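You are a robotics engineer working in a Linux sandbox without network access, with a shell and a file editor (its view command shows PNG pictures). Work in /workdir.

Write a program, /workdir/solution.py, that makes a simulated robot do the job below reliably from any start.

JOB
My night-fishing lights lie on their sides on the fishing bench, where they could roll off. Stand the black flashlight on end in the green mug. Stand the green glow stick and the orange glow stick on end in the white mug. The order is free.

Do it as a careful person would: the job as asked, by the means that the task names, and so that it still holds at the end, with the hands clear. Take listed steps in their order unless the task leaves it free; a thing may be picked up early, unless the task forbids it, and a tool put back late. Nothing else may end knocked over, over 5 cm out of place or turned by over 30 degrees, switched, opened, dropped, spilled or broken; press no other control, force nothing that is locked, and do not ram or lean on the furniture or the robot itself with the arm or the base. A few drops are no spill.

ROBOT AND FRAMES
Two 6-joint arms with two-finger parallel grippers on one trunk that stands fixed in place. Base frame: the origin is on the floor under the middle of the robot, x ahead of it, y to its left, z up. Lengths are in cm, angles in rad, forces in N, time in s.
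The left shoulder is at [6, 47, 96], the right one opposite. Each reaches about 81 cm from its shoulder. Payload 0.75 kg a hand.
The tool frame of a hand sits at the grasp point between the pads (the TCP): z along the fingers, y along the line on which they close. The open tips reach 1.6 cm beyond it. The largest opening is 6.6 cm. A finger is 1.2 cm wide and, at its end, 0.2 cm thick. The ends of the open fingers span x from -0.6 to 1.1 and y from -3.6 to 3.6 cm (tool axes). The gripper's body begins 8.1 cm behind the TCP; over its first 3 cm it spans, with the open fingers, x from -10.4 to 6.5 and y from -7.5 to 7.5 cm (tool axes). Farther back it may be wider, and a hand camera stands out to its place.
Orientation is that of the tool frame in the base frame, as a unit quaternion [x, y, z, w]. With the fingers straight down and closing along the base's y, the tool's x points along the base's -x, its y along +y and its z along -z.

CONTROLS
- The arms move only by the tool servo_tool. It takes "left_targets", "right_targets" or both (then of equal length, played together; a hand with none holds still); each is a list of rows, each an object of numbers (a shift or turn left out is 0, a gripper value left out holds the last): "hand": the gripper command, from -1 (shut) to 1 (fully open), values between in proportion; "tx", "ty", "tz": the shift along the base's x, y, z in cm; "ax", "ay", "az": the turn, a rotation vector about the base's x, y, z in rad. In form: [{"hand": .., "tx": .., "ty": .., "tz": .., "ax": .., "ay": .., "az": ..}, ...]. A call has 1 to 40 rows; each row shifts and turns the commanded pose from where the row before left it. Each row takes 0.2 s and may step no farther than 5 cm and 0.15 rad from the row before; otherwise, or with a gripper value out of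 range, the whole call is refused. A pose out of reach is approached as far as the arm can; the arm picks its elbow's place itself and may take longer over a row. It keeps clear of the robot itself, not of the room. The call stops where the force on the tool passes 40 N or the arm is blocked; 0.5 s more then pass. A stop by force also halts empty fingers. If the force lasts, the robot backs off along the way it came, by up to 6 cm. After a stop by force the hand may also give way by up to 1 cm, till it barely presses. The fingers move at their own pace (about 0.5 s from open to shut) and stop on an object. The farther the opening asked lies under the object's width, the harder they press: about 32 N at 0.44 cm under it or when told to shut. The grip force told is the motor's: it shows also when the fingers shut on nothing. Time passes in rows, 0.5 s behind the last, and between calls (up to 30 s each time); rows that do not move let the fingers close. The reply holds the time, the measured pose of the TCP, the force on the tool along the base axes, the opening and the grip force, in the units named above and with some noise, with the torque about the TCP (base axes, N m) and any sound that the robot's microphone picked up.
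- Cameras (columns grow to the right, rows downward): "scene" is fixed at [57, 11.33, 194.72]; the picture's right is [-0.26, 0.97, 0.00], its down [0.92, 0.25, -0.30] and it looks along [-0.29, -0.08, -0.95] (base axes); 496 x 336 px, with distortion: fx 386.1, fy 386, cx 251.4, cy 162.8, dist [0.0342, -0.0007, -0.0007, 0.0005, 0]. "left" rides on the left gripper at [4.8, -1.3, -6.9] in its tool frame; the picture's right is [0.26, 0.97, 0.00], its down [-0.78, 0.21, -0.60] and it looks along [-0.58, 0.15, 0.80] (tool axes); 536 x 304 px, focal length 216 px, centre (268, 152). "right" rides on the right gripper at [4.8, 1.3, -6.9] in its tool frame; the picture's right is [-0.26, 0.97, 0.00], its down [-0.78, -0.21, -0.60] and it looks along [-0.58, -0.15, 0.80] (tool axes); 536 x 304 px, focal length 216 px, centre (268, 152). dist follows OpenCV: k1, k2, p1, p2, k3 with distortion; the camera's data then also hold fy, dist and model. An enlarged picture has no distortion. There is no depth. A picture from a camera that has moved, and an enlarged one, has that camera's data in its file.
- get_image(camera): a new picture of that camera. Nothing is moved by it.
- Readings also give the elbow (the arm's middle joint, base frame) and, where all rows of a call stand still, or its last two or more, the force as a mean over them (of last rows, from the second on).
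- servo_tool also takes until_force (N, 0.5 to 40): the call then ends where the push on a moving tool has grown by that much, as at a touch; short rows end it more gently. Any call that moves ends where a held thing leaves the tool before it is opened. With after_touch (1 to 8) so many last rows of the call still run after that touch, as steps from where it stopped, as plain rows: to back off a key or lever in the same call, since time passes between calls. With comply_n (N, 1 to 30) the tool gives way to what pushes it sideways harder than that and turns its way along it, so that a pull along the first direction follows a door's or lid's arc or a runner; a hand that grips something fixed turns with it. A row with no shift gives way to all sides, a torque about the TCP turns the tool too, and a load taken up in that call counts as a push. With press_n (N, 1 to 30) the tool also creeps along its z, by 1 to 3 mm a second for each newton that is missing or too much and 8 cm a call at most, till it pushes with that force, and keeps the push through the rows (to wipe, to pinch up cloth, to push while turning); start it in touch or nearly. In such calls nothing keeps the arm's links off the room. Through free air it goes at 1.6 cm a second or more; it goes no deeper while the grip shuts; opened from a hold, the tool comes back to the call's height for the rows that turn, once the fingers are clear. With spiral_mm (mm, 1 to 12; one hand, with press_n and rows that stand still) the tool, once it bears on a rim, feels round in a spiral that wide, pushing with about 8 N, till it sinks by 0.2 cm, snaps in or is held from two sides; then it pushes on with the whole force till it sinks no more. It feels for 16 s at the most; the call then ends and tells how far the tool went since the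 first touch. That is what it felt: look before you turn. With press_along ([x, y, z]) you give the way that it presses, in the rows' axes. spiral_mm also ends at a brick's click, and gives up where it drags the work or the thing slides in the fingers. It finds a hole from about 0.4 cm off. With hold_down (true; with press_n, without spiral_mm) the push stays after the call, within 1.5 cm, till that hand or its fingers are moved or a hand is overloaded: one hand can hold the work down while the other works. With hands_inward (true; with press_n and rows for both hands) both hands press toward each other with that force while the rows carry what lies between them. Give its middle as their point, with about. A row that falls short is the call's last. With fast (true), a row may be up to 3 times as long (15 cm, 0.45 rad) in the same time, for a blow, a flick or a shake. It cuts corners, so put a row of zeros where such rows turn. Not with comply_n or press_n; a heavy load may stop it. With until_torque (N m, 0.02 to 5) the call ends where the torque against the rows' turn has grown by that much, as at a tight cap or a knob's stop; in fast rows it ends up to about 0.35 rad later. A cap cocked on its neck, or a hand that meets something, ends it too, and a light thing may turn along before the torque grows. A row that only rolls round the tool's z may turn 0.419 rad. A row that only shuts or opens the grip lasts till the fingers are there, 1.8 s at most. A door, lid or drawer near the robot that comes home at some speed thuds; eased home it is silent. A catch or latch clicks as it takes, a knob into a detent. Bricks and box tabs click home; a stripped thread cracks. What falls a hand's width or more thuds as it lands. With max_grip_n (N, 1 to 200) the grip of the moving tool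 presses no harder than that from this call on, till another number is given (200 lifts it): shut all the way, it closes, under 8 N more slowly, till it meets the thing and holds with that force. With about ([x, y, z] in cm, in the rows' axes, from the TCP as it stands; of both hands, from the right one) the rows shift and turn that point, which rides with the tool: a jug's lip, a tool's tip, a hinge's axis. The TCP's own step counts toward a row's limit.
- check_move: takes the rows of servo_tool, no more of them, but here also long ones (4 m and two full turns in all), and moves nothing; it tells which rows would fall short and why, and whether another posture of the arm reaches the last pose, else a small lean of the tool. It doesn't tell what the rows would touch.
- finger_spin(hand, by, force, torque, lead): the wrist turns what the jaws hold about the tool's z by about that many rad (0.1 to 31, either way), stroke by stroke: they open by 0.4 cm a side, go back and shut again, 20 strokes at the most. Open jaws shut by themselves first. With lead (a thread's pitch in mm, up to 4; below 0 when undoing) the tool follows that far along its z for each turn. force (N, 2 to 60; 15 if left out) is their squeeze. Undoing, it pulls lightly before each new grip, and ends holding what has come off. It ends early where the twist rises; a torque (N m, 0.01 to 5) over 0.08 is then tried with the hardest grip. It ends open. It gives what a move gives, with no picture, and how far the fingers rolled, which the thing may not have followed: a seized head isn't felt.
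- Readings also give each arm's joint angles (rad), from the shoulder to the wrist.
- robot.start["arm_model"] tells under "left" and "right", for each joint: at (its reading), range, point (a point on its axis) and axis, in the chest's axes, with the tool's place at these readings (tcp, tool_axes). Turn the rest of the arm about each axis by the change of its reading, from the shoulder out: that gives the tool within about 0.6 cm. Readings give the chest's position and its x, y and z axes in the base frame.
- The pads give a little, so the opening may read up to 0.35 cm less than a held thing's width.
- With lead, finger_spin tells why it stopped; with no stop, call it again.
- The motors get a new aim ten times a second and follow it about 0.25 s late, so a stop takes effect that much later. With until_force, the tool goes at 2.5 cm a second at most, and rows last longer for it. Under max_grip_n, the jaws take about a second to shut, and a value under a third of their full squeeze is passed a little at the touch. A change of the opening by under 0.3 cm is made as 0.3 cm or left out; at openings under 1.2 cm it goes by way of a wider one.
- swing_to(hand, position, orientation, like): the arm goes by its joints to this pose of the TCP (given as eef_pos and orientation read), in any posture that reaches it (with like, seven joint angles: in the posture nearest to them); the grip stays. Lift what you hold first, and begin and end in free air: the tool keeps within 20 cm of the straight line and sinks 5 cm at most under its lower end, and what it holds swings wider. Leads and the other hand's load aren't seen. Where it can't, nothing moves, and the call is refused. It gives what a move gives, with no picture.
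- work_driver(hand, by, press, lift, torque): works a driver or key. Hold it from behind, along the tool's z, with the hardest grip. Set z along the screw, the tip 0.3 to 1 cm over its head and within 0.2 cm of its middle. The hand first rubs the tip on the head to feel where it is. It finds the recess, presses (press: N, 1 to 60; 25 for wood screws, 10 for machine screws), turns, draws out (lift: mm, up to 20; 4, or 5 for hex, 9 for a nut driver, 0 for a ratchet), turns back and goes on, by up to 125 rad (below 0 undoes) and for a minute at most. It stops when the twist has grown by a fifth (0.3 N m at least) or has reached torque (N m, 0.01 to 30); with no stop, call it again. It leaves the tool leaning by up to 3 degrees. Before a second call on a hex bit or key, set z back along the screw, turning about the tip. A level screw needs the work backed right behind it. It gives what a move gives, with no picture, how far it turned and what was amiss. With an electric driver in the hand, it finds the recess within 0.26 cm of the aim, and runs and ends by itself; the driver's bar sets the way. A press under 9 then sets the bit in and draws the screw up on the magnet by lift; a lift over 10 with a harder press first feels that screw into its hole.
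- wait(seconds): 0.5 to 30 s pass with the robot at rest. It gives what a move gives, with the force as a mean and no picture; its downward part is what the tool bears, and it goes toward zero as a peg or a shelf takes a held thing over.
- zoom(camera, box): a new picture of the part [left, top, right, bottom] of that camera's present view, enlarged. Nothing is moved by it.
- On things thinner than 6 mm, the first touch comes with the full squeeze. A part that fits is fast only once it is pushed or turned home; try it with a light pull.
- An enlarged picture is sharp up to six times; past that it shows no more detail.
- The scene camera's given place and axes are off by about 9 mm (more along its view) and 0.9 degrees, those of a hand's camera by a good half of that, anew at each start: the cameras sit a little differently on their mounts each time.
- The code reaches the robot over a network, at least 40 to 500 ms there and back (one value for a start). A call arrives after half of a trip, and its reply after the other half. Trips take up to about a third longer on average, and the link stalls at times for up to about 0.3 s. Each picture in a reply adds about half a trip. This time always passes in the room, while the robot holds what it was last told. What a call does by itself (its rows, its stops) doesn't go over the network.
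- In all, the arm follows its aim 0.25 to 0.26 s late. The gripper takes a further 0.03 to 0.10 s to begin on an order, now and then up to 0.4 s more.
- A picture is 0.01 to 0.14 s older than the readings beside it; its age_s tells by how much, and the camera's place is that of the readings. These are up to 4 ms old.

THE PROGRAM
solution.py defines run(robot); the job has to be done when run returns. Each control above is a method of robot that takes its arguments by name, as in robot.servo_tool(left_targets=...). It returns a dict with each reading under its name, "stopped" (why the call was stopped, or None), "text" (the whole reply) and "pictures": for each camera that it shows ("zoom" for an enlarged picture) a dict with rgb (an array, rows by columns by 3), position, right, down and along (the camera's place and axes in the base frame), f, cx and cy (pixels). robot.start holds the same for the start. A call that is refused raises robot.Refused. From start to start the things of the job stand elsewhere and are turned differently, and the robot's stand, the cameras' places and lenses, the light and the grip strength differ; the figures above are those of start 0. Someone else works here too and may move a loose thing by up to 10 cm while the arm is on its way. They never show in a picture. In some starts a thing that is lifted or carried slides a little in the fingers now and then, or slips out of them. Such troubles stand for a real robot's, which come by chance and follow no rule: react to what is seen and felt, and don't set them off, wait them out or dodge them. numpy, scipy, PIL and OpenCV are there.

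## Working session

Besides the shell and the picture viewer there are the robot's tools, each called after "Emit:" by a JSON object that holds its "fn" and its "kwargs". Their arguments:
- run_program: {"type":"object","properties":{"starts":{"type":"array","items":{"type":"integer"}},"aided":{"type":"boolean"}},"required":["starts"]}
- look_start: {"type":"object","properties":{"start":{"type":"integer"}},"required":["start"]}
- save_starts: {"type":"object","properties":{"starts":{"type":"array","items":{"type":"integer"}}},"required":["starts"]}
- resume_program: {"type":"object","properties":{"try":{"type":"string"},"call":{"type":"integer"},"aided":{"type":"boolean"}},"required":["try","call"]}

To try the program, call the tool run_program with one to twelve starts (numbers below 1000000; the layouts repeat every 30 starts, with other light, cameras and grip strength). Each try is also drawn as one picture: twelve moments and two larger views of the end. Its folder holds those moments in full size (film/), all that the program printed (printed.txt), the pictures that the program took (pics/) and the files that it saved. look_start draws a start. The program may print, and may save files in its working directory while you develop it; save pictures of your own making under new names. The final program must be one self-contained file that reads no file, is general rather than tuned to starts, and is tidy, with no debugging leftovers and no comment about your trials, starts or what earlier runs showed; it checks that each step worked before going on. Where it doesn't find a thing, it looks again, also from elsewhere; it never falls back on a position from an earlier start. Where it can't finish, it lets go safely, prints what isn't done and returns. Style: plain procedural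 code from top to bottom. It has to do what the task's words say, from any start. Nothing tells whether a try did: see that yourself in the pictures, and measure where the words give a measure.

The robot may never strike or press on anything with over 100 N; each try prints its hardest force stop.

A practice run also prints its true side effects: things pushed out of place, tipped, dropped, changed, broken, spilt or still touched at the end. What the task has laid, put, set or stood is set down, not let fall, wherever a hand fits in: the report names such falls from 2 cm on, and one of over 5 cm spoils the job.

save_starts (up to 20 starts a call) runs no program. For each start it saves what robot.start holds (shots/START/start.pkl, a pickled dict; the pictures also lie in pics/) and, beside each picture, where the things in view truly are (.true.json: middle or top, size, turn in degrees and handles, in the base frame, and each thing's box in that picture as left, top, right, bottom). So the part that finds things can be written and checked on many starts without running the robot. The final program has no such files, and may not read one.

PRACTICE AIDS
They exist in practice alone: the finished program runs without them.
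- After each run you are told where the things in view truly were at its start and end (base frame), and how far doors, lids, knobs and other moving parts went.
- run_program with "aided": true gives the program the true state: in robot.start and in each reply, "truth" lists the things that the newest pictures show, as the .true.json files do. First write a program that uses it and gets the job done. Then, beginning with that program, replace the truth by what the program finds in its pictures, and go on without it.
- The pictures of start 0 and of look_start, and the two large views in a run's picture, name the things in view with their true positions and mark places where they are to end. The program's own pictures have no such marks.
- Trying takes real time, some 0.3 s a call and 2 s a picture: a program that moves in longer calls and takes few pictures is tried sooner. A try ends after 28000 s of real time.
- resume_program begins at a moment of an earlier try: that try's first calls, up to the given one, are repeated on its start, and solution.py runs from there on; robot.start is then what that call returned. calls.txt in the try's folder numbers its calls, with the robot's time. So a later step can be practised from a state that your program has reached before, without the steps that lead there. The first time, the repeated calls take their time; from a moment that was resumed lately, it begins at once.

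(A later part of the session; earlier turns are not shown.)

View /workdir/dev/events_022.png

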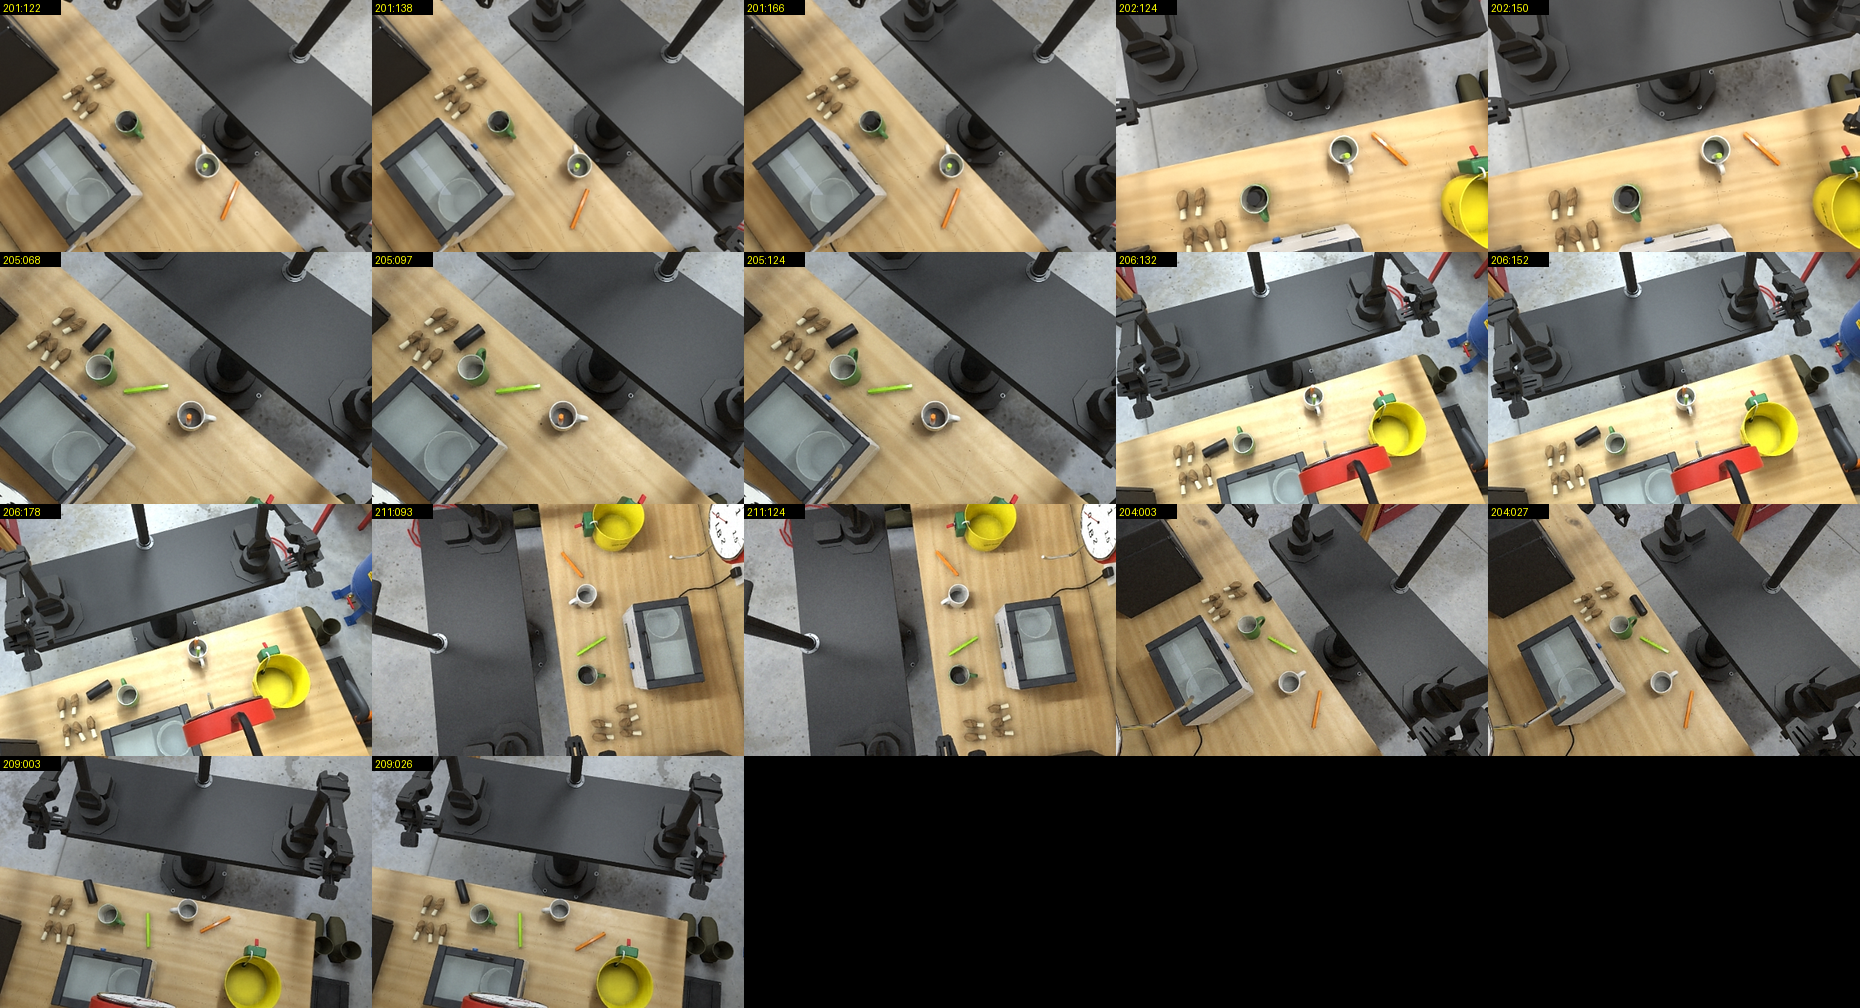

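Emit:
{"fn": "run_program", "kwargs": {"starts": [212,213,214,215,216,217,218,219,220,221,222,223], "aided": false}}

```text
start 212: the program ran to its end; ended at 234 s after 167 calls; force stops 0; side effects: none; picture: runs/023_start212/film.png
truly, at the start (base frame, cm): flashlight middle [36.9, -29.2, 90.0], turned 98.0 degrees; mug middle [47.8, -31.8, 92.7], turned 18.0 degrees; glow stick middle [46.0, -16.4, 88.7], turned 36.0 degrees; mug middle [50.8, 4.0, 92.7], turned -64.0 degrees; glow stick middle [54.1, 17.6, 88.7], turned 170.0 degrees; minnow pail middle [63.1, 32.0, 96.0], turned -90.0 degrees; ice maker start button middle [62.1, -26.0, 94.0], slid to -0.0 (shut 0.0, open 0.4); morel mushroom middle [47.3, -46.8, 89.3], turned 164.0 degrees; morel mushroom middle [47.2, -51.9, 89.3], turned 172.0 degrees; morel mushroom middle [58.2, -42.1, 89.3], turned -176.0 degrees; ice maker lid middle [72.7, -19.8, 109.4], turned to -0.0 degrees (shut 0.0, open 100.0)
truly, at the end (base frame, cm): flashlight middle [45.7, -32.1, 93.7], turned 41.0 degrees; mug middle [47.6, -31.8, 92.7], turned 18.0 degrees; glow stick middle [49.7, 3.6, 95.7], turned -126.0 degrees; mug middle [50.8, 4.0, 92.7], turned -64.0 degrees; glow stick middle [49.2, 6.6, 95.0], turned 164.0 degrees; morel mushroom middle [47.2, -51.9, 89.3], turned 172.0 degrees; morel mushroom middle [47.3, -46.8, 89.3], turned 164.0 degrees; minnow pail middle [63.1, 32.0, 96.0], turned -90.0 degrees; morel mushroom middle [58.2, -51.9, 89.3], turned 172.0 degrees; morel mushroom middle [58.3, -47.2, 89.3], turned -163.0 degrees; morel mushroom middle [58.2, -42.1, 89.3], turned -176.0 degrees; dehydrator door middle [57.0, -80.4, 103.2], turned to 0.0 degrees (shut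 0.0, open 120.0)
truly, parts that move: ice maker start button slides from 0 (shut) to 4 (open) mm: -0 at the start, -0 to -0 on the way, -0 at the end; ice maker lid turns from 0 (shut) to 100 (open) degrees: -0 at the start, -0 to -0 on the way, -0 at the end; dehydrator door turns from 0 (shut) to 120 (open) degrees: 0 at the start, 0 to 0 on the way, 0 at the end; aerator switch turns from 0 (shut) to 50 (open) degrees: -0 at the start, -0 to -0 on the way, -0 at the end; scale hook slides from 0 (shut) to 35 (open) mm: -0 at the start, -0 to -0 on the way, -0 at the end; camp cabinet third drawer slides from 0 (shut) to 392 (open) mm: 0 at the start, 0 to 0 on the way, 0 at the end; camp cabinet top drawer slides from 0 (shut) to 392 (open) mm: 0 at the start, 0 to 0 on the way, 0 at the end
The flashlight stands in the green mug.
The green stick stands in the white mug.
The orange stick stands in the white mug.

start 213: the program ran to its end; ended at 292 s after 202 calls; force stops 0; side effects: none; picture: runs/023_start213/film.png
truly, at the start (base frame, cm): flashlight middle [32.3, -20.6, 90.0], turned 83.0 degrees; mug middle [46.7, -14.1, 92.7], turned 1.0 degrees; glow stick middle [36.4, -2.2, 88.7], turned -140.0 degrees; mug middle [45.2, 13.6, 92.7], turned -2.0 degrees; glow stick middle [38.2, 27.9, 88.7], turned 72.0 degrees; ice maker start button middle [57.1, -16.0, 94.0], slid to -0.0 (shut 0.0, open 0.4); morel mushroom middle [42.3, -36.8, 89.3], turned 164.0 degrees; aerator switch middle [44.4, 42.5, 98.5], turned to -0.0 degrees (shut 0.0, open 50.0); ice maker lid middle [67.7, -9.8, 109.4], turned to -0.0 degrees (shut 0.0, open 100.0); morel mushroom middle [53.2, -32.1, 89.3], turned -176.0 degrees; morel mushroom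 middle [42.2, -41.9, 89.3], turned 172.0 degrees
truly, at the end (base frame, cm): flashlight middle [44.9, -14.0, 93.7], turned -161.0 degrees; mug middle [46.7, -14.2, 92.7], turned 0.0 degrees; glow stick middle [41.3, 12.5, 95.7], turned -132.0 degrees; mug middle [45.2, 13.6, 92.7], turned -2.0 degrees; glow stick middle [45.7, 13.6, 95.6], turned -175.0 degrees; aerator switch middle [44.4, 42.5, 98.5], turned to -0.0 degrees (shut 0.0, open 50.0); ice maker lid middle [67.7, -9.8, 109.4], turned to -0.0 degrees (shut 0.0, open 100.0); ice maker start button middle [57.1, -16.0, 94.0], slid to -0.0 (shut 0.0, open 0.4); minnow pail middle [58.1, 42.0, 96.0], turned -90.0 degrees; ice maker middle [68.0, -9.8, 98.2], turned -90.0 degrees; morel mushroom middle [53.2, -32.1, 89.3], turned -176.0 degrees; morel mushroom middle [42.3, -36.8, 89.3], turned 164.0 degrees; morel mushroom middle [53.3, -37.2, 89.3], turned -163.0 degrees; morel mushroom middle [42.2, -41.9, 89.3], turned 172.0 degrees; morel mushroom middle [53.2, -41.9, 89.3], turned 172.0 degrees
truly, parts that move: ice maker start button slides from 0 (shut) to 4 (open) mm: -0 at the start, -0 to -0 on the way, -0 at the end; aerator switch turns from 0 (shut) to 50 (open) degrees: -0 at the start, -0 to -0 on the way, -0 at the end; ice maker lid turns from 0 (shut) to 100 (open) degrees: -0 at the start, -0 to -0 on the way, -0 at the end; dehydrator door turns from 0 (shut) to 120 (open) degrees: 0 at the start, 0 to 0 on the way, 0 at the end; camp cabinet third drawer slides from 0 (shut) to 392 (open) mm: 0 at the start, 0 to 0 on the way, 0 at the end; camp cabinet top drawer slides from 0 (shut) to 392 (open) mm: 0 at the start, 0 to 0 on the way, 0 at the end
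The green stick is not in the fingers.
The green stick is not in the fingers.
The flashlight stands in the green mug.
The green stick stands in the white mug.
The orange stick stands in the white mug.

start 214: the program ran to its end; ended at 341 s after 242 calls; force stops 0; side effects: none; picture: runs/023_start214/film.png
truly, at the start (base frame, cm): flashlight middle [38.6, -34.7, 90.0], turned -73.0 degrees; mug middle [50.7, -30.9, 92.7], turned -48.0 degrees; glow stick middle [46.8, -15.1, 88.7], turned -50.0 degrees; mug middle [45.1, 2.6, 92.7], turned -154.0 degrees; glow stick middle [50.2, 17.0, 88.7], turned 155.0 degrees; aerator switch middle [49.4, 32.5, 98.5], turned to -0.0 degrees (shut 0.0, open 50.0); morel mushroom middle [47.3, -46.8, 89.3], turned 164.0 degrees; ice maker start button middle [62.1, -26.0, 94.0], slid to -0.0 (shut 0.0, open 0.4); morel mushroom middle [47.2, -51.9, 89.3], turned 172.0 degrees; minnow pail middle [63.1, 32.0, 96.0], turned -90.0 degrees; morel mushroom middle [58.2, -42.1, 89.3], turned -176.0 degrees; morel mushroom middle [58.3, -47.2, 89.3], turned -163.0 degrees; ice maker lid middle [72.7, -19.8, 109.4], turned to -0.0 degrees (shut 0.0, open 100.0); morel mushroom middle [58.2, -51.9, 89.3], turned 172.0 degrees
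truly, at the end (base frame, cm): flashlight middle [49.3, -29.7, 93.7], turned -30.0 degrees; mug middle [50.4, -30.9, 92.7], turned -47.0 degrees; glow stick middle [45.8, 4.2, 95.7], turned 56.0 degrees; mug middle [45.1, 2.8, 92.7], turned -157.0 degrees; glow stick middle [48.3, 4.7, 95.7], turned -120.0 degrees; aerator switch middle [49.4, 32.5, 98.5], turned to -0.0 degrees (shut 0.0, open 50.0); morel mushroom middle [47.3, -46.8, 89.3], turned 164.0 degrees; morel mushroom middle [47.2, -51.9, 89.3], turned 172.0 degrees; minnow pail middle [63.1, 32.0, 96.0], turned -90.0 degrees; morel mushroom middle [58.3, -47.2, 89.3], turned -163.0 degrees; morel mushroom middle [58.2, -51.9, 89.3], turned 172.0 degrees; morel mushroom middle [58.2, -42.1, 89.3], turned -176.0 degrees; ice maker start button middle [62.1, -26.0, 94.0], slid to -0.0 (shut 0.0, open 0.4); dehydrator door middle [57.0, -80.4, 103.2], turned to 0.0 degrees (shut 0.0, open 120.0)
truly, parts that move: aerator switch turns from 0 (shut) to 50 (open) degrees: -0 at the start, -0 to -0 on the way, -0 at the end; ice maker start button slides from 0 (shut) to 4 (open) mm: -0 at the start, -0 to -0 on the way, -0 at the end; ice maker lid turns from 0 (shut) to 100 (open) degrees: -0 at the start, -0 to -0 on the way, -0 at the end; dehydrator door turns from 0 (shut) to 120 (open) degrees: 0 at the start, 0 to 0 on the way, 0 at the end; camp cabinet third drawer slides from 0 (shut) to 392 (open) mm: 0 at the start, 0 to 0 on the way, 0 at the end; scale hook slides from 0 (shut) to 35 (open) mm: -0 at the start, -0 to -0 on the way, -0 at the end; camp cabinet top drawer slides from 0 (shut) to 392 (open) mm: 0 at the start, 0 to 0 on the way, 0 at the end
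The flashlight is not where it was.
The flashlight is not in the fingers.
The flashlight stands in the green mug.
The green stick stands in the white mug.
The orange stick stands in the white mug.

start 215: the program ran to its end; ended at 236 s after 156 calls; force stops 0; side effects: none; picture: runs/023_start215/film.png
truly, at the start (base frame, cm): flashlight middle [32.5, -43.3, 90.0], turned -95.0 degrees; mug middle [44.2, -23.0, 92.7], turned 180.0 degrees; glow stick middle [34.0, -20.8, 88.7], turned 99.0 degrees; mug middle [42.2, 5.4, 92.7], turned 23.0 degrees; glow stick middle [37.2, 16.6, 88.7], turned -22.0 degrees; aerator switch middle [44.4, 37.5, 98.5], turned to -0.0 degrees (shut 0.0, open 50.0); minnow pail middle [58.1, 37.0, 96.0], turned -90.0 degrees; morel mushroom middle [42.3, -41.8, 89.3], turned 164.0 degrees; ice maker start button middle [57.1, -21.0, 94.0], slid to -0.0 (shut 0.0, open 0.4); morel mushroom middle [42.2, -46.9, 89.3], turned 172.0 degrees; morel mushroom middle [53.3, -37.1, 89.3], turned -176.0 degrees; ice maker lid middle [67.7, -14.8, 109.4], turned to -0.0 degrees (shut 0.0, open 100.0); morel mushroom middle [53.3, -42.2, 89.3], turned -163.0 degrees; morel mushroom middle [53.3, -46.9, 89.3], turned 172.0 degrees
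truly, at the end (base frame, cm): flashlight middle [46.4, -22.9, 93.7], turned -163.0 degrees; mug middle [44.2, -22.8, 92.7], turned 178.0 degrees; glow stick middle [38.8, 6.5, 95.7], turned -25.0 degrees; mug middle [42.2, 5.4, 92.7], turned 23.0 degrees; glow stick middle [40.3, 3.7, 95.0], turned 62.0 degrees; aerator switch middle [44.4, 37.5, 98.5], turned to -0.0 degrees (shut 0.0, open 50.0); morel mushroom middle [42.2, -46.9, 89.3], turned 172.0 degrees; morel mushroom middle [42.3, -41.8, 89.3], turned 164.0 degrees; minnow pail middle [58.1, 37.0, 96.0], turned -90.0 degrees; morel mushroom middle [53.3, -46.9, 89.3], turned 172.0 degrees; morel mushroom middle [53.3, -42.2, 89.3], turned -163.0 degrees; morel mushroom middle [53.3, -37.1, 89.3], turned -176.0 degrees; dehydrator door middle [52.0, -75.4, 103.2], turned to 0.0 degrees (shut 0.0, open 120.0); ice maker start button middle [57.1, -21.0, 94.0], slid to -0.0 (shut 0.0, open 0.4)
truly, parts that move: aerator switch turns from 0 (shut) to 50 (open) degrees: -0 at the start, -0 to -0 on the way, -0 at the end; ice maker start button slides from 0 (shut) to 4 (open) mm: -0 at the start, -0 to -0 on the way, -0 at the end; ice maker lid turns from 0 (shut) to 100 (open) degrees: -0 at the start, -0 to -0 on the way, -0 at the end; dehydrator door turns from 0 (shut) to 120 (open) degrees: 0 at the start, 0 to 0 on the way, 0 at the end; camp cabinet top drawer slides from 0 (shut) to 392 (open) mm: 0 at the start, 0 to 0 on the way, 0 at the end; scale hook slides from 0 (shut) to 35 (open) mm: -0 at the start, -0 to -0 on the way, -0 at the end
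The flashlight stands in the green mug.
The green stick stands in the white mug.
The orange stick stands in the white mug.

start 216: the program ran to its end; ended at 298 s after 198 calls; force stops 0; side effects: none; picture: runs/023_start216/film.png
truly, at the start (base frame, cm): flashlight middle [37.7, -30.4, 90.0], turned -70.0 degrees; mug middle [49.9, -22.7, 92.7], turned 77.0 degrees; glow stick middle [38.7, -14.6, 88.7], turned 58.0 degrees; mug middle [45.7, 7.0, 92.7], turned -82.0 degrees; glow stick middle [47.3, 23.2, 88.7], turned 106.0 degrees; morel mushroom middle [47.3, -41.8, 89.3], turned 164.0 degrees; ice maker start button middle [62.1, -21.0, 94.0], slid to -0.0 (shut 0.0, open 0.4); aerator switch middle [49.4, 37.5, 98.5], turned to -0.0 degrees (shut 0.0, open 50.0); morel mushroom middle [47.2, -46.9, 89.3], turned 172.0 degrees; morel mushroom middle [58.3, -37.1, 89.3], turned -176.0 degrees; ice maker lid middle [72.7, -14.8, 109.4], turned to -0.0 degrees (shut 0.0, open 100.0)
truly, at the end (base frame, cm): flashlight middle [49.3, -24.3, 93.7], turned -83.0 degrees; mug middle [49.9, -22.7, 92.7], turned 77.0 degrees; glow stick middle [45.5, 7.0, 95.4], turned 58.0 degrees; mug middle [45.6, 7.2, 92.7], turned -79.0 degrees; glow stick middle [46.0, 9.7, 95.0], turned 31.0 degrees; aerator switch middle [49.4, 37.5, 98.5], turned to -0.0 degrees (shut 0.0, open 50.0); morel mushroom middle [47.2, -46.9, 89.3], turned 172.0 degrees; morel mushroom middle [47.3, -41.8, 89.3], turned 164.0 degrees; minnow pail middle [63.1, 37.0, 96.0], turned -90.0 degrees; morel mushroom middle [58.3, -46.9, 89.3], turned 172.0 degrees; morel mushroom middle [58.3, -42.2, 89.3], turned -163.0 degrees; dehydrator door middle [57.0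, -75.4, 103.2], turned to 0.0 degrees (shut 0.0, open 120.0); morel mushroom middle [58.3, -37.1, 89.3], turned -176.0 degrees
truly, parts that move: ice maker start button slides from 0 (shut) to 4 (open) mm: -0 at the start, -0 to -0 on the way, -0 at the end; aerator switch turns from 0 (shut) to 50 (open) degrees: -0 at the start, -0 to -0 on the way, -0 at the end; ice maker lid turns from 0 (shut) to 100 (open) degrees: -0 at the start, -0 to -0 on the way, -0 at the end; dehydrator door turns from 0 (shut) to 120 (open) degrees: 0 at the start, 0 to 0 on the way, 0 at the end; camp cabinet third drawer slides from 0 (shut) to 392 (open) mm: 0 at the start, 0 to 0 on the way, 0 at the end; camp cabinet top drawer slides from 0 (shut) to 392 (open) mm: 0 at the start, 0 to 0 on the way, 0 at the end; scale hook slides from 0 (shut) to 35 (open) mm: -0 at the start, -0 to -0 on the way, -0 at the end
The flashlight is not where it was.
The flashlight stands in the green mug.
The green stick stands in the white mug.
The orange stick stands in the white mug.

start 217: the program ran to its end; ended at 274 s after 175 calls; force stops 0; side effects: none; picture: runs/023_start217/film.png
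truly, at the start (base frame, cm): flashlight middle [38.0, -25.8, 90.0], turned -81.0 degrees; mug middle [50.0, -25.7, 92.7], turned -122.0 degrees; glow stick middle [40.4, -11.8, 88.7], turned 93.0 degrees; mug middle [48.6, 7.0, 92.7], turned 15.0 degrees; glow stick middle [44.7, 21.9, 88.7], turned -163.0 degrees; ice maker start button middle [62.1, -21.0, 94.0], slid to -0.0 (shut 0.0, open 0.4); morel mushroom middle [47.3, -41.8, 89.3], turned 164.0 degrees; aerator switch middle [49.4, 37.5, 98.5], turned to -0.0 degrees (shut 0.0, open 50.0); morel mushroom middle [47.2, -46.9, 89.3], turned 172.0 degrees; morel mushroom middle [58.2, -37.1, 89.3], turned -176.0 degrees; ice maker lid middle [72.7, -14.8, 109.4], turned to -0.0 degrees (shut 0.0, open 100.0)
truly, at the end (base frame, cm): flashlight middle [51.4, -24.5, 93.7], turned 81.0 degrees; mug middle [50.1, -25.9, 92.7], turned -122.0 degrees; glow stick middle [45.7, 6.9, 95.7], turned 174.0 degrees; mug middle [48.6, 7.0, 92.7], turned 15.0 degrees; glow stick middle [48.5, 7.1, 95.7], turned 31.0 degrees; aerator switch middle [49.4, 37.5, 98.5], turned to -0.0 degrees (shut 0.0, open 50.0); morel mushroom middle [47.2, -46.9, 89.3], turned 172.0 degrees; morel mushroom middle [47.3, -41.8, 89.3], turned 164.0 degrees; minnow pail middle [63.1, 37.0, 96.0], turned -90.0 degrees; morel mushroom middle [58.2, -46.9, 89.3], turned 172.0 degrees; morel mushroom middle [58.3, -42.2, 89.3], turned -163.0 degrees; morel mushroom middle [58.2, -37.1, 89.3], turned -176.0 degrees; dehydrator door middle [57.0, -75.4, 103.2], turned to 0.0 degrees (shut 0.0, open 120.0)
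truly, parts that move: ice maker start button slides from 0 (shut) to 4 (open) mm: -0 at the start, -0 to -0 on the way, -0 at the end; aerator switch turns from 0 (shut) to 50 (open) degrees: -0 at the start, -0 to -0 on the way, -0 at the end; ice maker lid turns from 0 (shut) to 100 (open) degrees: -0 at the start, -0 to -0 on the way, -0 at the end; dehydrator door turns from 0 (shut) to 120 (open) degrees: 0 at the start, 0 to 0 on the way, 0 at the end; scale hook slides from 0 (shut) to 35 (open) mm: -0 at the start, -0 to -0 on the way, -0 at the end
The flashlight is not where it was.
The flashlight stands in the green mug.
The green stick stands in the white mug.
The orange stick stands in the white mug.

start 218: the program ran to its end; ended at 304 s after 168 calls; force stops 0; side effects: none; picture: runs/023_start218/film.png
truly, at the start (base frame, cm): flashlight middle [49.9, -32.3, 90.0], turned -171.0 degrees; mug middle [54.2, -23.0, 92.7], turned 180.0 degrees; glow stick middle [53.5, -10.2, 88.7], turned 63.0 degrees; mug middle [57.4, 11.0, 92.7], turned -7.0 degrees; glow stick middle [45.3, 13.5, 88.7], turned -94.0 degrees; aerator switch middle [54.4, 37.5, 98.5], turned to -0.0 degrees (shut 0.0, open 50.0); minnow pail middle [68.1, 37.0, 96.0], turned -90.0 degrees
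truly, at the end (base frame, cm): flashlight middle [56.2, -23.0, 93.7], turned -164.0 degrees; mug middle [54.3, -23.1, 92.7], turned -179.0 degrees; glow stick middle [56.0, 12.1, 95.0], turned -124.0 degrees; mug middle [57.4, 11.0, 92.7], turned -7.0 degrees; glow stick middle [58.0, 10.8, 95.7], turned 176.0 degrees; aerator switch middle [54.4, 37.5, 98.5], turned to -0.0 degrees (shut 0.0, open 50.0); morel mushroom middle [52.2, -46.9, 89.3], turned 172.0 degrees; morel mushroom middle [52.3, -41.8, 89.3], turned 164.0 degrees; morel mushroom middle [63.2, -46.9, 89.3], turned 172.0 degrees; minnow pail middle [68.1, 37.0, 96.0], turned -90.0 degrees; morel mushroom middle [63.3, -42.2, 89.3], turned -163.0 degrees; morel mushroom middle [63.2, -37.1, 89.3], turned -176.0 degrees; dehydrator door middle [62.0, -75.4, 103.2], turned to 0.0 degrees (shut 0.0, open 120.0)
truly, parts that move: aerator switch turns from 0 (shut) to 50 (open) degrees: -0 at the start, -0 to -0 on the way, -0 at the end; dehydrator door turns from 0 (shut) to 120 (open) degrees: 0 at the start, 0 to 0 on the way, 0 at the end; ice maker start button slides from 0 (shut) to 4 (open) mm: -0 at the start, -0 to -0 on the way, -0 at the end; ice maker lid turns from 0 (shut) to 100 (open) degrees: -0 at the start, -0 to -0 on the way, -0 at the end; camp cabinet top drawer slides from 0 (shut) to 392 (open) mm: 0 at the start, 0 to 0 on the way, 0 at the end; scale hook slides from 0 (shut) to 35 (open) mm: -0 at the start, -0 to -0 on the way, -0 at the end
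The flashlight is not where it was.
The flashlight stands in the green mug.
The green stick stands in the white mug.
The orange stick stands in the white mug.

start 219: the program ran to its end; ended at 292 s after 157 calls; force stops 0; side effects: none; picture: runs/023_start219/film.png
truly, at the start (base frame, cm): flashlight middle [37.7, -14.9, 90.0], turned 178.0 degrees; mug middle [44.1, -2.8, 92.7], turned -8.0 degrees; glow stick middle [44.5, 6.2, 88.7], turned -176.0 degrees; mug middle [44.5, 23.7, 92.7], turned 60.0 degrees; glow stick middle [34.2, 24.0, 88.7], turned -75.0 degrees; dehydrator door middle [52.0, -60.4, 103.2], turned to 0.0 degrees (shut 0.0, open 120.0); morel mushroom middle [42.2, -31.9, 89.3], turned 172.0 degrees; morel mushroom middle [42.3, -26.8, 89.3], turned 164.0 degrees; aerator switch middle [44.4, 52.5, 98.5], turned to -0.0 degrees (shut 0.0, open 50.0); food dehydrator middle [69.3, -60.0, 106.7], turned -90.0 degrees; dehydrator upper tray middle [70.4, -60.0, 104.3], slid to 0.0 (shut 0.0, open 22.0); ice maker lid middle [67.7, 0.2, 109.4], turned to -0.0 degrees (shut 0.0, open 100.0); ice maker start button middle [57.1, -6.0, 94.0], slid to -0.0 (shut 0.0, open 0.4)
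truly, at the end (base frame, cm): flashlight middle [42.2, -2.9, 93.7], turned 2.0 degrees; mug middle [44.0, -2.9, 92.7], turned -7.0 degrees; glow stick middle [42.2, 22.4, 95.7], turned 72.0 degrees; mug middle [44.5, 23.7, 92.7], turned 60.0 degrees; glow stick middle [45.7, 22.2, 95.6], turned 168.0 degrees; aerator switch middle [44.4, 52.5, 98.5], turned to -0.0 degrees (shut 0.0, open 50.0); dehydrator door middle [52.0, -60.4, 103.2], turned to 0.0 degrees (shut 0.0, open 120.0); minnow pail middle [58.1, 52.0, 96.0], turned -90.0 degrees; morel mushroom middle [42.2, -31.9, 89.3], turned 172.0 degrees; morel mushroom middle [42.3, -26.8, 89.3], turned 164.0 degrees; food dehydrator middle [69.3, -60.0, 106.7], turned -90.0 degrees; dehydrator upper tray middle [70.4, -60.0, 104.3], slid to 0.0 (shut 0.0, open 22.0); morel mushroom middle [53.3, -22.1, 89.3], turned -176.0 degrees
truly, parts that move: dehydrator door turns from 0 (shut) to 120 (open) degrees: 0 at the start, 0 to 0 on the way, 0 at the end; aerator switch turns from 0 (shut) to 50 (open) degrees: -0 at the start, -0 to -0 on the way, -0 at the end; dehydrator upper tray slides from 0 (shut) to 220 (open) mm: 0 at the start, 0 to 0 on the way, 0 at the end; ice maker lid turns from 0 (shut) to 100 (open) degrees: -0 at the start, -0 to -0 on the way, -0 at the end; ice maker start button slides from 0 (shut) to 4 (open) mm: -0 at the start, -0 to -0 on the way, -0 at the end; camp cabinet top drawer slides from 0 (shut) to 392 (open) mm: 0 at the start, 0 to 0 on the way, 0 at the end; dehydrator dial turns from 0 (shut) to 160 (open) degrees: 0 at the start, 0 to 0 on the way, 0 at the end; scale hook slides from 0 (shut) to 35 (open) mm: -0 at the start, -0 to -0 on the way, -0 at the end
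The flashlight stands in the green mug.
The green stick stands in the white mug.
The orange stick stands in the white mug.

start 220: the program ran to its end; ended at 255 s after 177 calls; force stops 0; side effects: none; picture: runs/023_start220/film.png
truly, at the start (base frame, cm): flashlight middle [33.6, -26.2, 90.0], turned -95.0 degrees; mug middle [41.7, -13.5, 92.7], turned 27.0 degrees; glow stick middle [45.9, -3.2, 88.7], turned -15.0 degrees; mug middle [43.0, 12.7, 92.7], turned -99.0 degrees; glow stick middle [38.2, 28.5, 88.7], turned -108.0 degrees; aerator switch middle [44.4, 42.5, 98.5], turned to -0.0 degrees (shut 0.0, open 50.0); ice maker start button middle [57.1, -16.0, 94.0], slid to -0.0 (shut 0.0, open 0.4); morel mushroom middle [42.3, -36.8, 89.3], turned 164.0 degrees; morel mushroom middle [42.2, -41.9, 89.3], turned 172.0 degrees; morel mushroom middle [53.3, -32.1, 89.3], turned -176.0 degrees; ice maker lid middle [67.7, -9.8, 109.4], turned to -0.0 degrees (shut 0.0, open 100.0)
truly, at the end (base frame, cm): flashlight middle [40.1, -14.4, 93.7], turned 46.0 degrees; mug middle [41.7, -13.6, 92.7], turned 28.0 degrees; glow stick middle [40.8, 14.5, 95.7], turned -6.0 degrees; mug middle [43.0, 12.7, 92.7], turned -99.0 degrees; glow stick middle [44.6, 13.9, 95.7], turned -89.0 degrees; morel mushroom middle [42.2, -41.9, 89.3], turned 172.0 degrees; morel mushroom middle [42.3, -36.8, 89.3], turned 164.0 degrees; minnow pail middle [58.1, 42.0, 96.0], turned -90.0 degrees; dehydrator door middle [52.0, -70.4, 103.2], turned to 0.0 degrees (shut 0.0, open 120.0); morel mushroom middle [53.3, -41.9, 89.3], turned 172.0 degrees; morel mushroom middle [53.3, -37.2, 89.3], turned -163.0 degrees; morel mushroom middle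 [53.3, -32.1, 89.3], turned -176.0 degrees
truly, parts that move: aerator switch turns from 0 (shut) to 50 (open) degrees: -0 at the start, -0 to -0 on the way, -0 at the end; ice maker start button slides from 0 (shut) to 4 (open) mm: -0 at the start, -0 to -0 on the way, -0 at the end; ice maker lid turns from 0 (shut) to 100 (open) degrees: -0 at the start, -0 to -0 on the way, -0 at the end; dehydrator door turns from 0 (shut) to 120 (open) degrees: 0 at the start, 0 to 0 on the way, 0 at the end; scale hook slides from 0 (shut) to 35 (open) mm: -0 at the start, -0 to -0 on the way, -0 at the end
The green stick is not in the fingers.
The flashlight stands in the green mug.
The green stick stands in the white mug.
The orange stick stands in the white mug.

start 221: the program ran to its end; ended at 301 s after 198 calls; force stops 0; side effects: none; picture: runs/023_start221/film.png
truly, at the start (base frame, cm): flashlight middle [43.4, -34.0, 90.0], turned -178.0 degrees; mug middle [49.2, -23.0, 92.7], turned 180.0 degrees; glow stick middle [50.4, -15.4, 88.7], turned -1.0 degrees; mug middle [41.5, 7.4, 92.7], turned -86.0 degrees; glow stick middle [50.0, 19.2, 88.7], turned 173.0 degrees; morel mushroom middle [47.3, -41.8, 89.3], turned 164.0 degrees; aerator switch middle [49.4, 37.5, 98.5], turned to -0.0 degrees (shut 0.0, open 50.0); ice maker start button middle [62.1, -21.0, 94.0], slid to -0.0 (shut 0.0, open 0.4); morel mushroom middle [47.2, -46.9, 89.3], turned 172.0 degrees; morel mushroom middle [58.2, -37.1, 89.3], turned -176.0 degrees
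truly, at the end (base frame, cm): flashlight middle [50.2, -23.1, 93.7], turned -161.0 degrees; mug middle [49.3, -22.8, 92.7], turned 180.0 degrees; glow stick middle [43.8, 9.9, 95.7], turned -145.0 degrees; mug middle [41.5, 7.4, 92.7], turned -86.0 degrees; glow stick middle [42.4, 8.4, 95.1], turned -4.0 degrees; aerator switch middle [49.4, 37.5, 98.5], turned to -0.0 degrees (shut 0.0, open 50.0); morel mushroom middle [47.3, -41.8, 89.3], turned 164.0 degrees; morel mushroom middle [47.2, -46.9, 89.3], turned 172.0 degrees; morel mushroom middle [58.3, -42.2, 89.3], turned -163.0 degrees; morel mushroom middle [58.2, -37.1, 89.3], turned -176.0 degrees; morel mushroom middle [58.2, -46.9, 89.3], turned 172.0 degrees; minnow pail middle [63.1, 37.0, 96.0], turned -90.0 degrees; ice maker start button middle [62.1, -21.0, 94.0], slid to -0.0 (shut 0.0, open 0.4); dehydrator door middle [57.0, -75.4, 103.2], turned to 0.0 degrees (shut 0.0, open 120.0)
truly, parts that move: aerator switch turns from 0 (shut) to 50 (open) degrees: -0 at the start, -0 to -0 on the way, -0 at the end; ice maker start button slides from 0 (shut) to 4 (open) mm: -0 at the start, -0 to -0 on the way, -0 at the end; dehydrator door turns from 0 (shut) to 120 (open) degrees: 0 at the start, 0 to 0 on the way, 0 at the end; ice maker lid turns from 0 (shut) to 100 (open) degrees: -0 at the start, -0 to -0 on the way, -0 at the end; camp cabinet third drawer slides from 0 (shut) to 392 (open) mm: 0 at the start, 0 to 0 on the way, 0 at the end; scale hook slides from 0 (shut) to 35 (open) mm: -0 at the start, -0 to -0 on the way, -0 at the end
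The flashlight stands in the green mug.
The green stick stands in the white mug.
The orange stick stands in the white mug.

start 222: the program ran to its end; ended at 293 s after 169 calls; force stops 0; side effects: none; picture: runs/023_start222/film.png
truly, at the start (base frame, cm): flashlight middle [38.0, -31.5, 90.0], turned -82.0 degrees; mug middle [49.6, -23.4, 92.7], turned 4.0 degrees; glow stick middle [40.4, -12.5, 88.7], turned 137.0 degrees; mug middle [43.4, 3.2, 92.7], turned -117.0 degrees; glow stick middle [39.9, 18.3, 88.7], turned 73.0 degrees; aerator switch middle [49.4, 37.5, 98.5], turned to -0.0 degrees (shut 0.0, open 50.0); minnow pail middle [63.1, 37.0, 96.0], turned -90.0 degrees; morel mushroom middle [47.3, -41.8, 89.3], turned 164.0 degrees; ice maker start button middle [62.1, -21.0, 94.0], slid to -0.0 (shut 0.0, open 0.4); morel mushroom middle [47.2, -46.9, 89.3], turned 172.0 degrees; morel mushroom middle [58.2, -37.1, 89.3], turned -176.0 degrees; ice maker lid middle [72.7, -14.8, 109.4], turned to -0.0 degrees (shut 0.0, open 100.0)
truly, at the end (base frame, cm): flashlight middle [47.5, -23.4, 93.7], turned 30.0 degrees; mug middle [49.3, -23.7, 92.7], turned 5.0 degrees; glow stick middle [42.8, 5.5, 95.7], turned 108.0 degrees; mug middle [43.4, 3.2, 92.7], turned -117.0 degrees; glow stick middle [45.0, 4.6, 95.7], turned -107.0 degrees; aerator switch middle [49.4, 37.5, 98.5], turned to -0.0 degrees (shut 0.0, open 50.0); morel mushroom middle [47.2, -46.9, 89.3], turned 172.0 degrees; morel mushroom middle [47.3, -41.8, 89.3], turned 164.0 degrees; minnow pail middle [63.1, 37.0, 96.0], turned -90.0 degrees; morel mushroom middle [58.2, -46.9, 89.3], turned 172.0 degrees; morel mushroom middle [58.3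, -42.2, 89.3], turned -163.0 degrees; morel mushroom middle [58.2, -37.1, 89.3], turned -176.0 degrees; dehydrator door middle [57.0, -75.4, 103.2], turned to 0.0 degrees (shut 0.0, open 120.0)
truly, parts that move: aerator switch turns from 0 (shut) to 50 (open) degrees: -0 at the start, -0 to -0 on the way, -0 at the end; ice maker start button slides from 0 (shut) to 4 (open) mm: -0 at the start, -0 to -0 on the way, -0 at the end; ice maker lid turns from 0 (shut) to 100 (open) degrees: -0 at the start, -0 to -0 on the way, -0 at the end; dehydrator door turns from 0 (shut) to 120 (open) degrees: 0 at the start, 0 to 0 on the way, 0 at the end; camp cabinet third drawer slides from 0 (shut) to 392 (open) mm: 0 at the start, 0 to 0 on the way, 0 at the end; camp cabinet top drawer slides from 0 (shut) to 392 (open) mm: 0 at the start, 0 to 0 on the way, 0 at the end; scale hook slides from 0 (shut) to 35 (open) mm: -0 at the start, -0 to -0 on the way, -0 at the end
The green stick is not where it was.
The flashlight stands in the green mug.
The green stick stands in the white mug.
The orange stick stands in the white mug.

start 223: the program ran to its end; ended at 227 s after 162 calls; force stops 0; side effects: none; picture: runs/023_start223/film.png
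truly, at the start (base frame, cm): flashlight middle [34.6, -32.2, 90.0], turned -90.0 degrees; mug middle [43.6, -24.0, 92.7], turned -96.0 degrees; glow stick middle [34.8, -12.2, 88.7], turned -101.0 degrees; mug middle [45.4, 2.8, 92.7], turned -92.0 degrees; glow stick middle [45.5, 17.8, 88.7], turned 137.0 degrees; aerator switch middle [44.4, 37.5, 98.5], turned to -0.0 degrees (shut 0.0, open 50.0); minnow pail middle [58.1, 37.0, 96.0], turned -90.0 degrees; ice maker start button middle [57.1, -21.0, 94.0], slid to -0.0 (shut 0.0, open 0.4); morel mushroom middle [42.3, -41.8, 89.3], turned 164.0 degrees; morel mushroom middle [53.3, -37.1, 89.3], turned -176.0 degrees; ice maker lid middle [67.7, -14.8, 109.4], turned to -0.0 degrees (shut 0.0, open 100.0); morel mushroom middle [42.2, -46.9, 89.3], turned 172.0 degrees; morel mushroom middle [53.3, -42.2, 89.3], turned -163.0 degrees; ice maker middle [68.0, -14.8, 98.2], turned -90.0 degrees; morel mushroom middle [53.3, -46.9, 89.3], turned 172.0 degrees
truly, at the end (base frame, cm): flashlight middle [43.4, -22.1, 93.7], turned -91.0 degrees; mug middle [43.6, -24.0, 92.7], turned -96.0 degrees; glow stick middle [44.2, 4.5, 95.7], turned 127.0 degrees; mug middle [45.4, 2.8, 92.7], turned -92.0 degrees; glow stick middle [47.8, 5.0, 95.7], turned 3.0 degrees; aerator switch middle [44.4, 37.5, 98.5], turned to -0.0 degrees (shut 0.0, open 50.0); morel mushroom middle [42.2, -46.9, 89.3], turned 172.0 degrees; minnow pail middle [58.1, 37.0, 96.0], turned -90.0 degrees; morel mushroom middle [42.3, -41.8, 89.3], turned 164.0 degrees; morel mushroom middle [53.3, -46.9, 89.3], turned 172.0 degrees; morel mushroom middle [53.3, -42.2, 89.3], turned -163.0 degrees; morel mushroom middle [53.3, -37.1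, 89.3], turned -176.0 degrees; dehydrator door middle [52.0, -75.4, 103.2], turned to 0.0 degrees (shut 0.0, open 120.0); ice maker start button middle [57.1, -21.0, 94.0], slid to -0.0 (shut 0.0, open 0.4)
truly, parts that move: aerator switch turns from 0 (shut) to 50 (open) degrees: -0 at the start, -0 to -0 on the way, -0 at the end; ice maker start button slides from 0 (shut) to 4 (open) mm: -0 at the start, -0 to -0 on the way, -0 at the end; ice maker lid turns from 0 (shut) to 100 (open) degrees: -0 at the start, -0 to -0 on the way, -0 at the end; dehydrator door turns from 0 (shut) to 120 (open) degrees: 0 at the start, 0 to 0 on the way, 0 at the end; scale hook slides from 0 (shut) to 35 (open) mm: -0 at the start, -0 to -0 on the way, -0 at the end; dehydrator dial turns from 0 (shut) to 160 (open) degrees: 0 at the start, 0 to 0 on the way, 0 at the end
The flashlight stands in the green mug.
The green stick stands in the white mug.
The orange stick stands in the white mug.
```

```bash
cd /workdir; cmp solution.py dev/sol_022.py && echo same
```

```text
same
```

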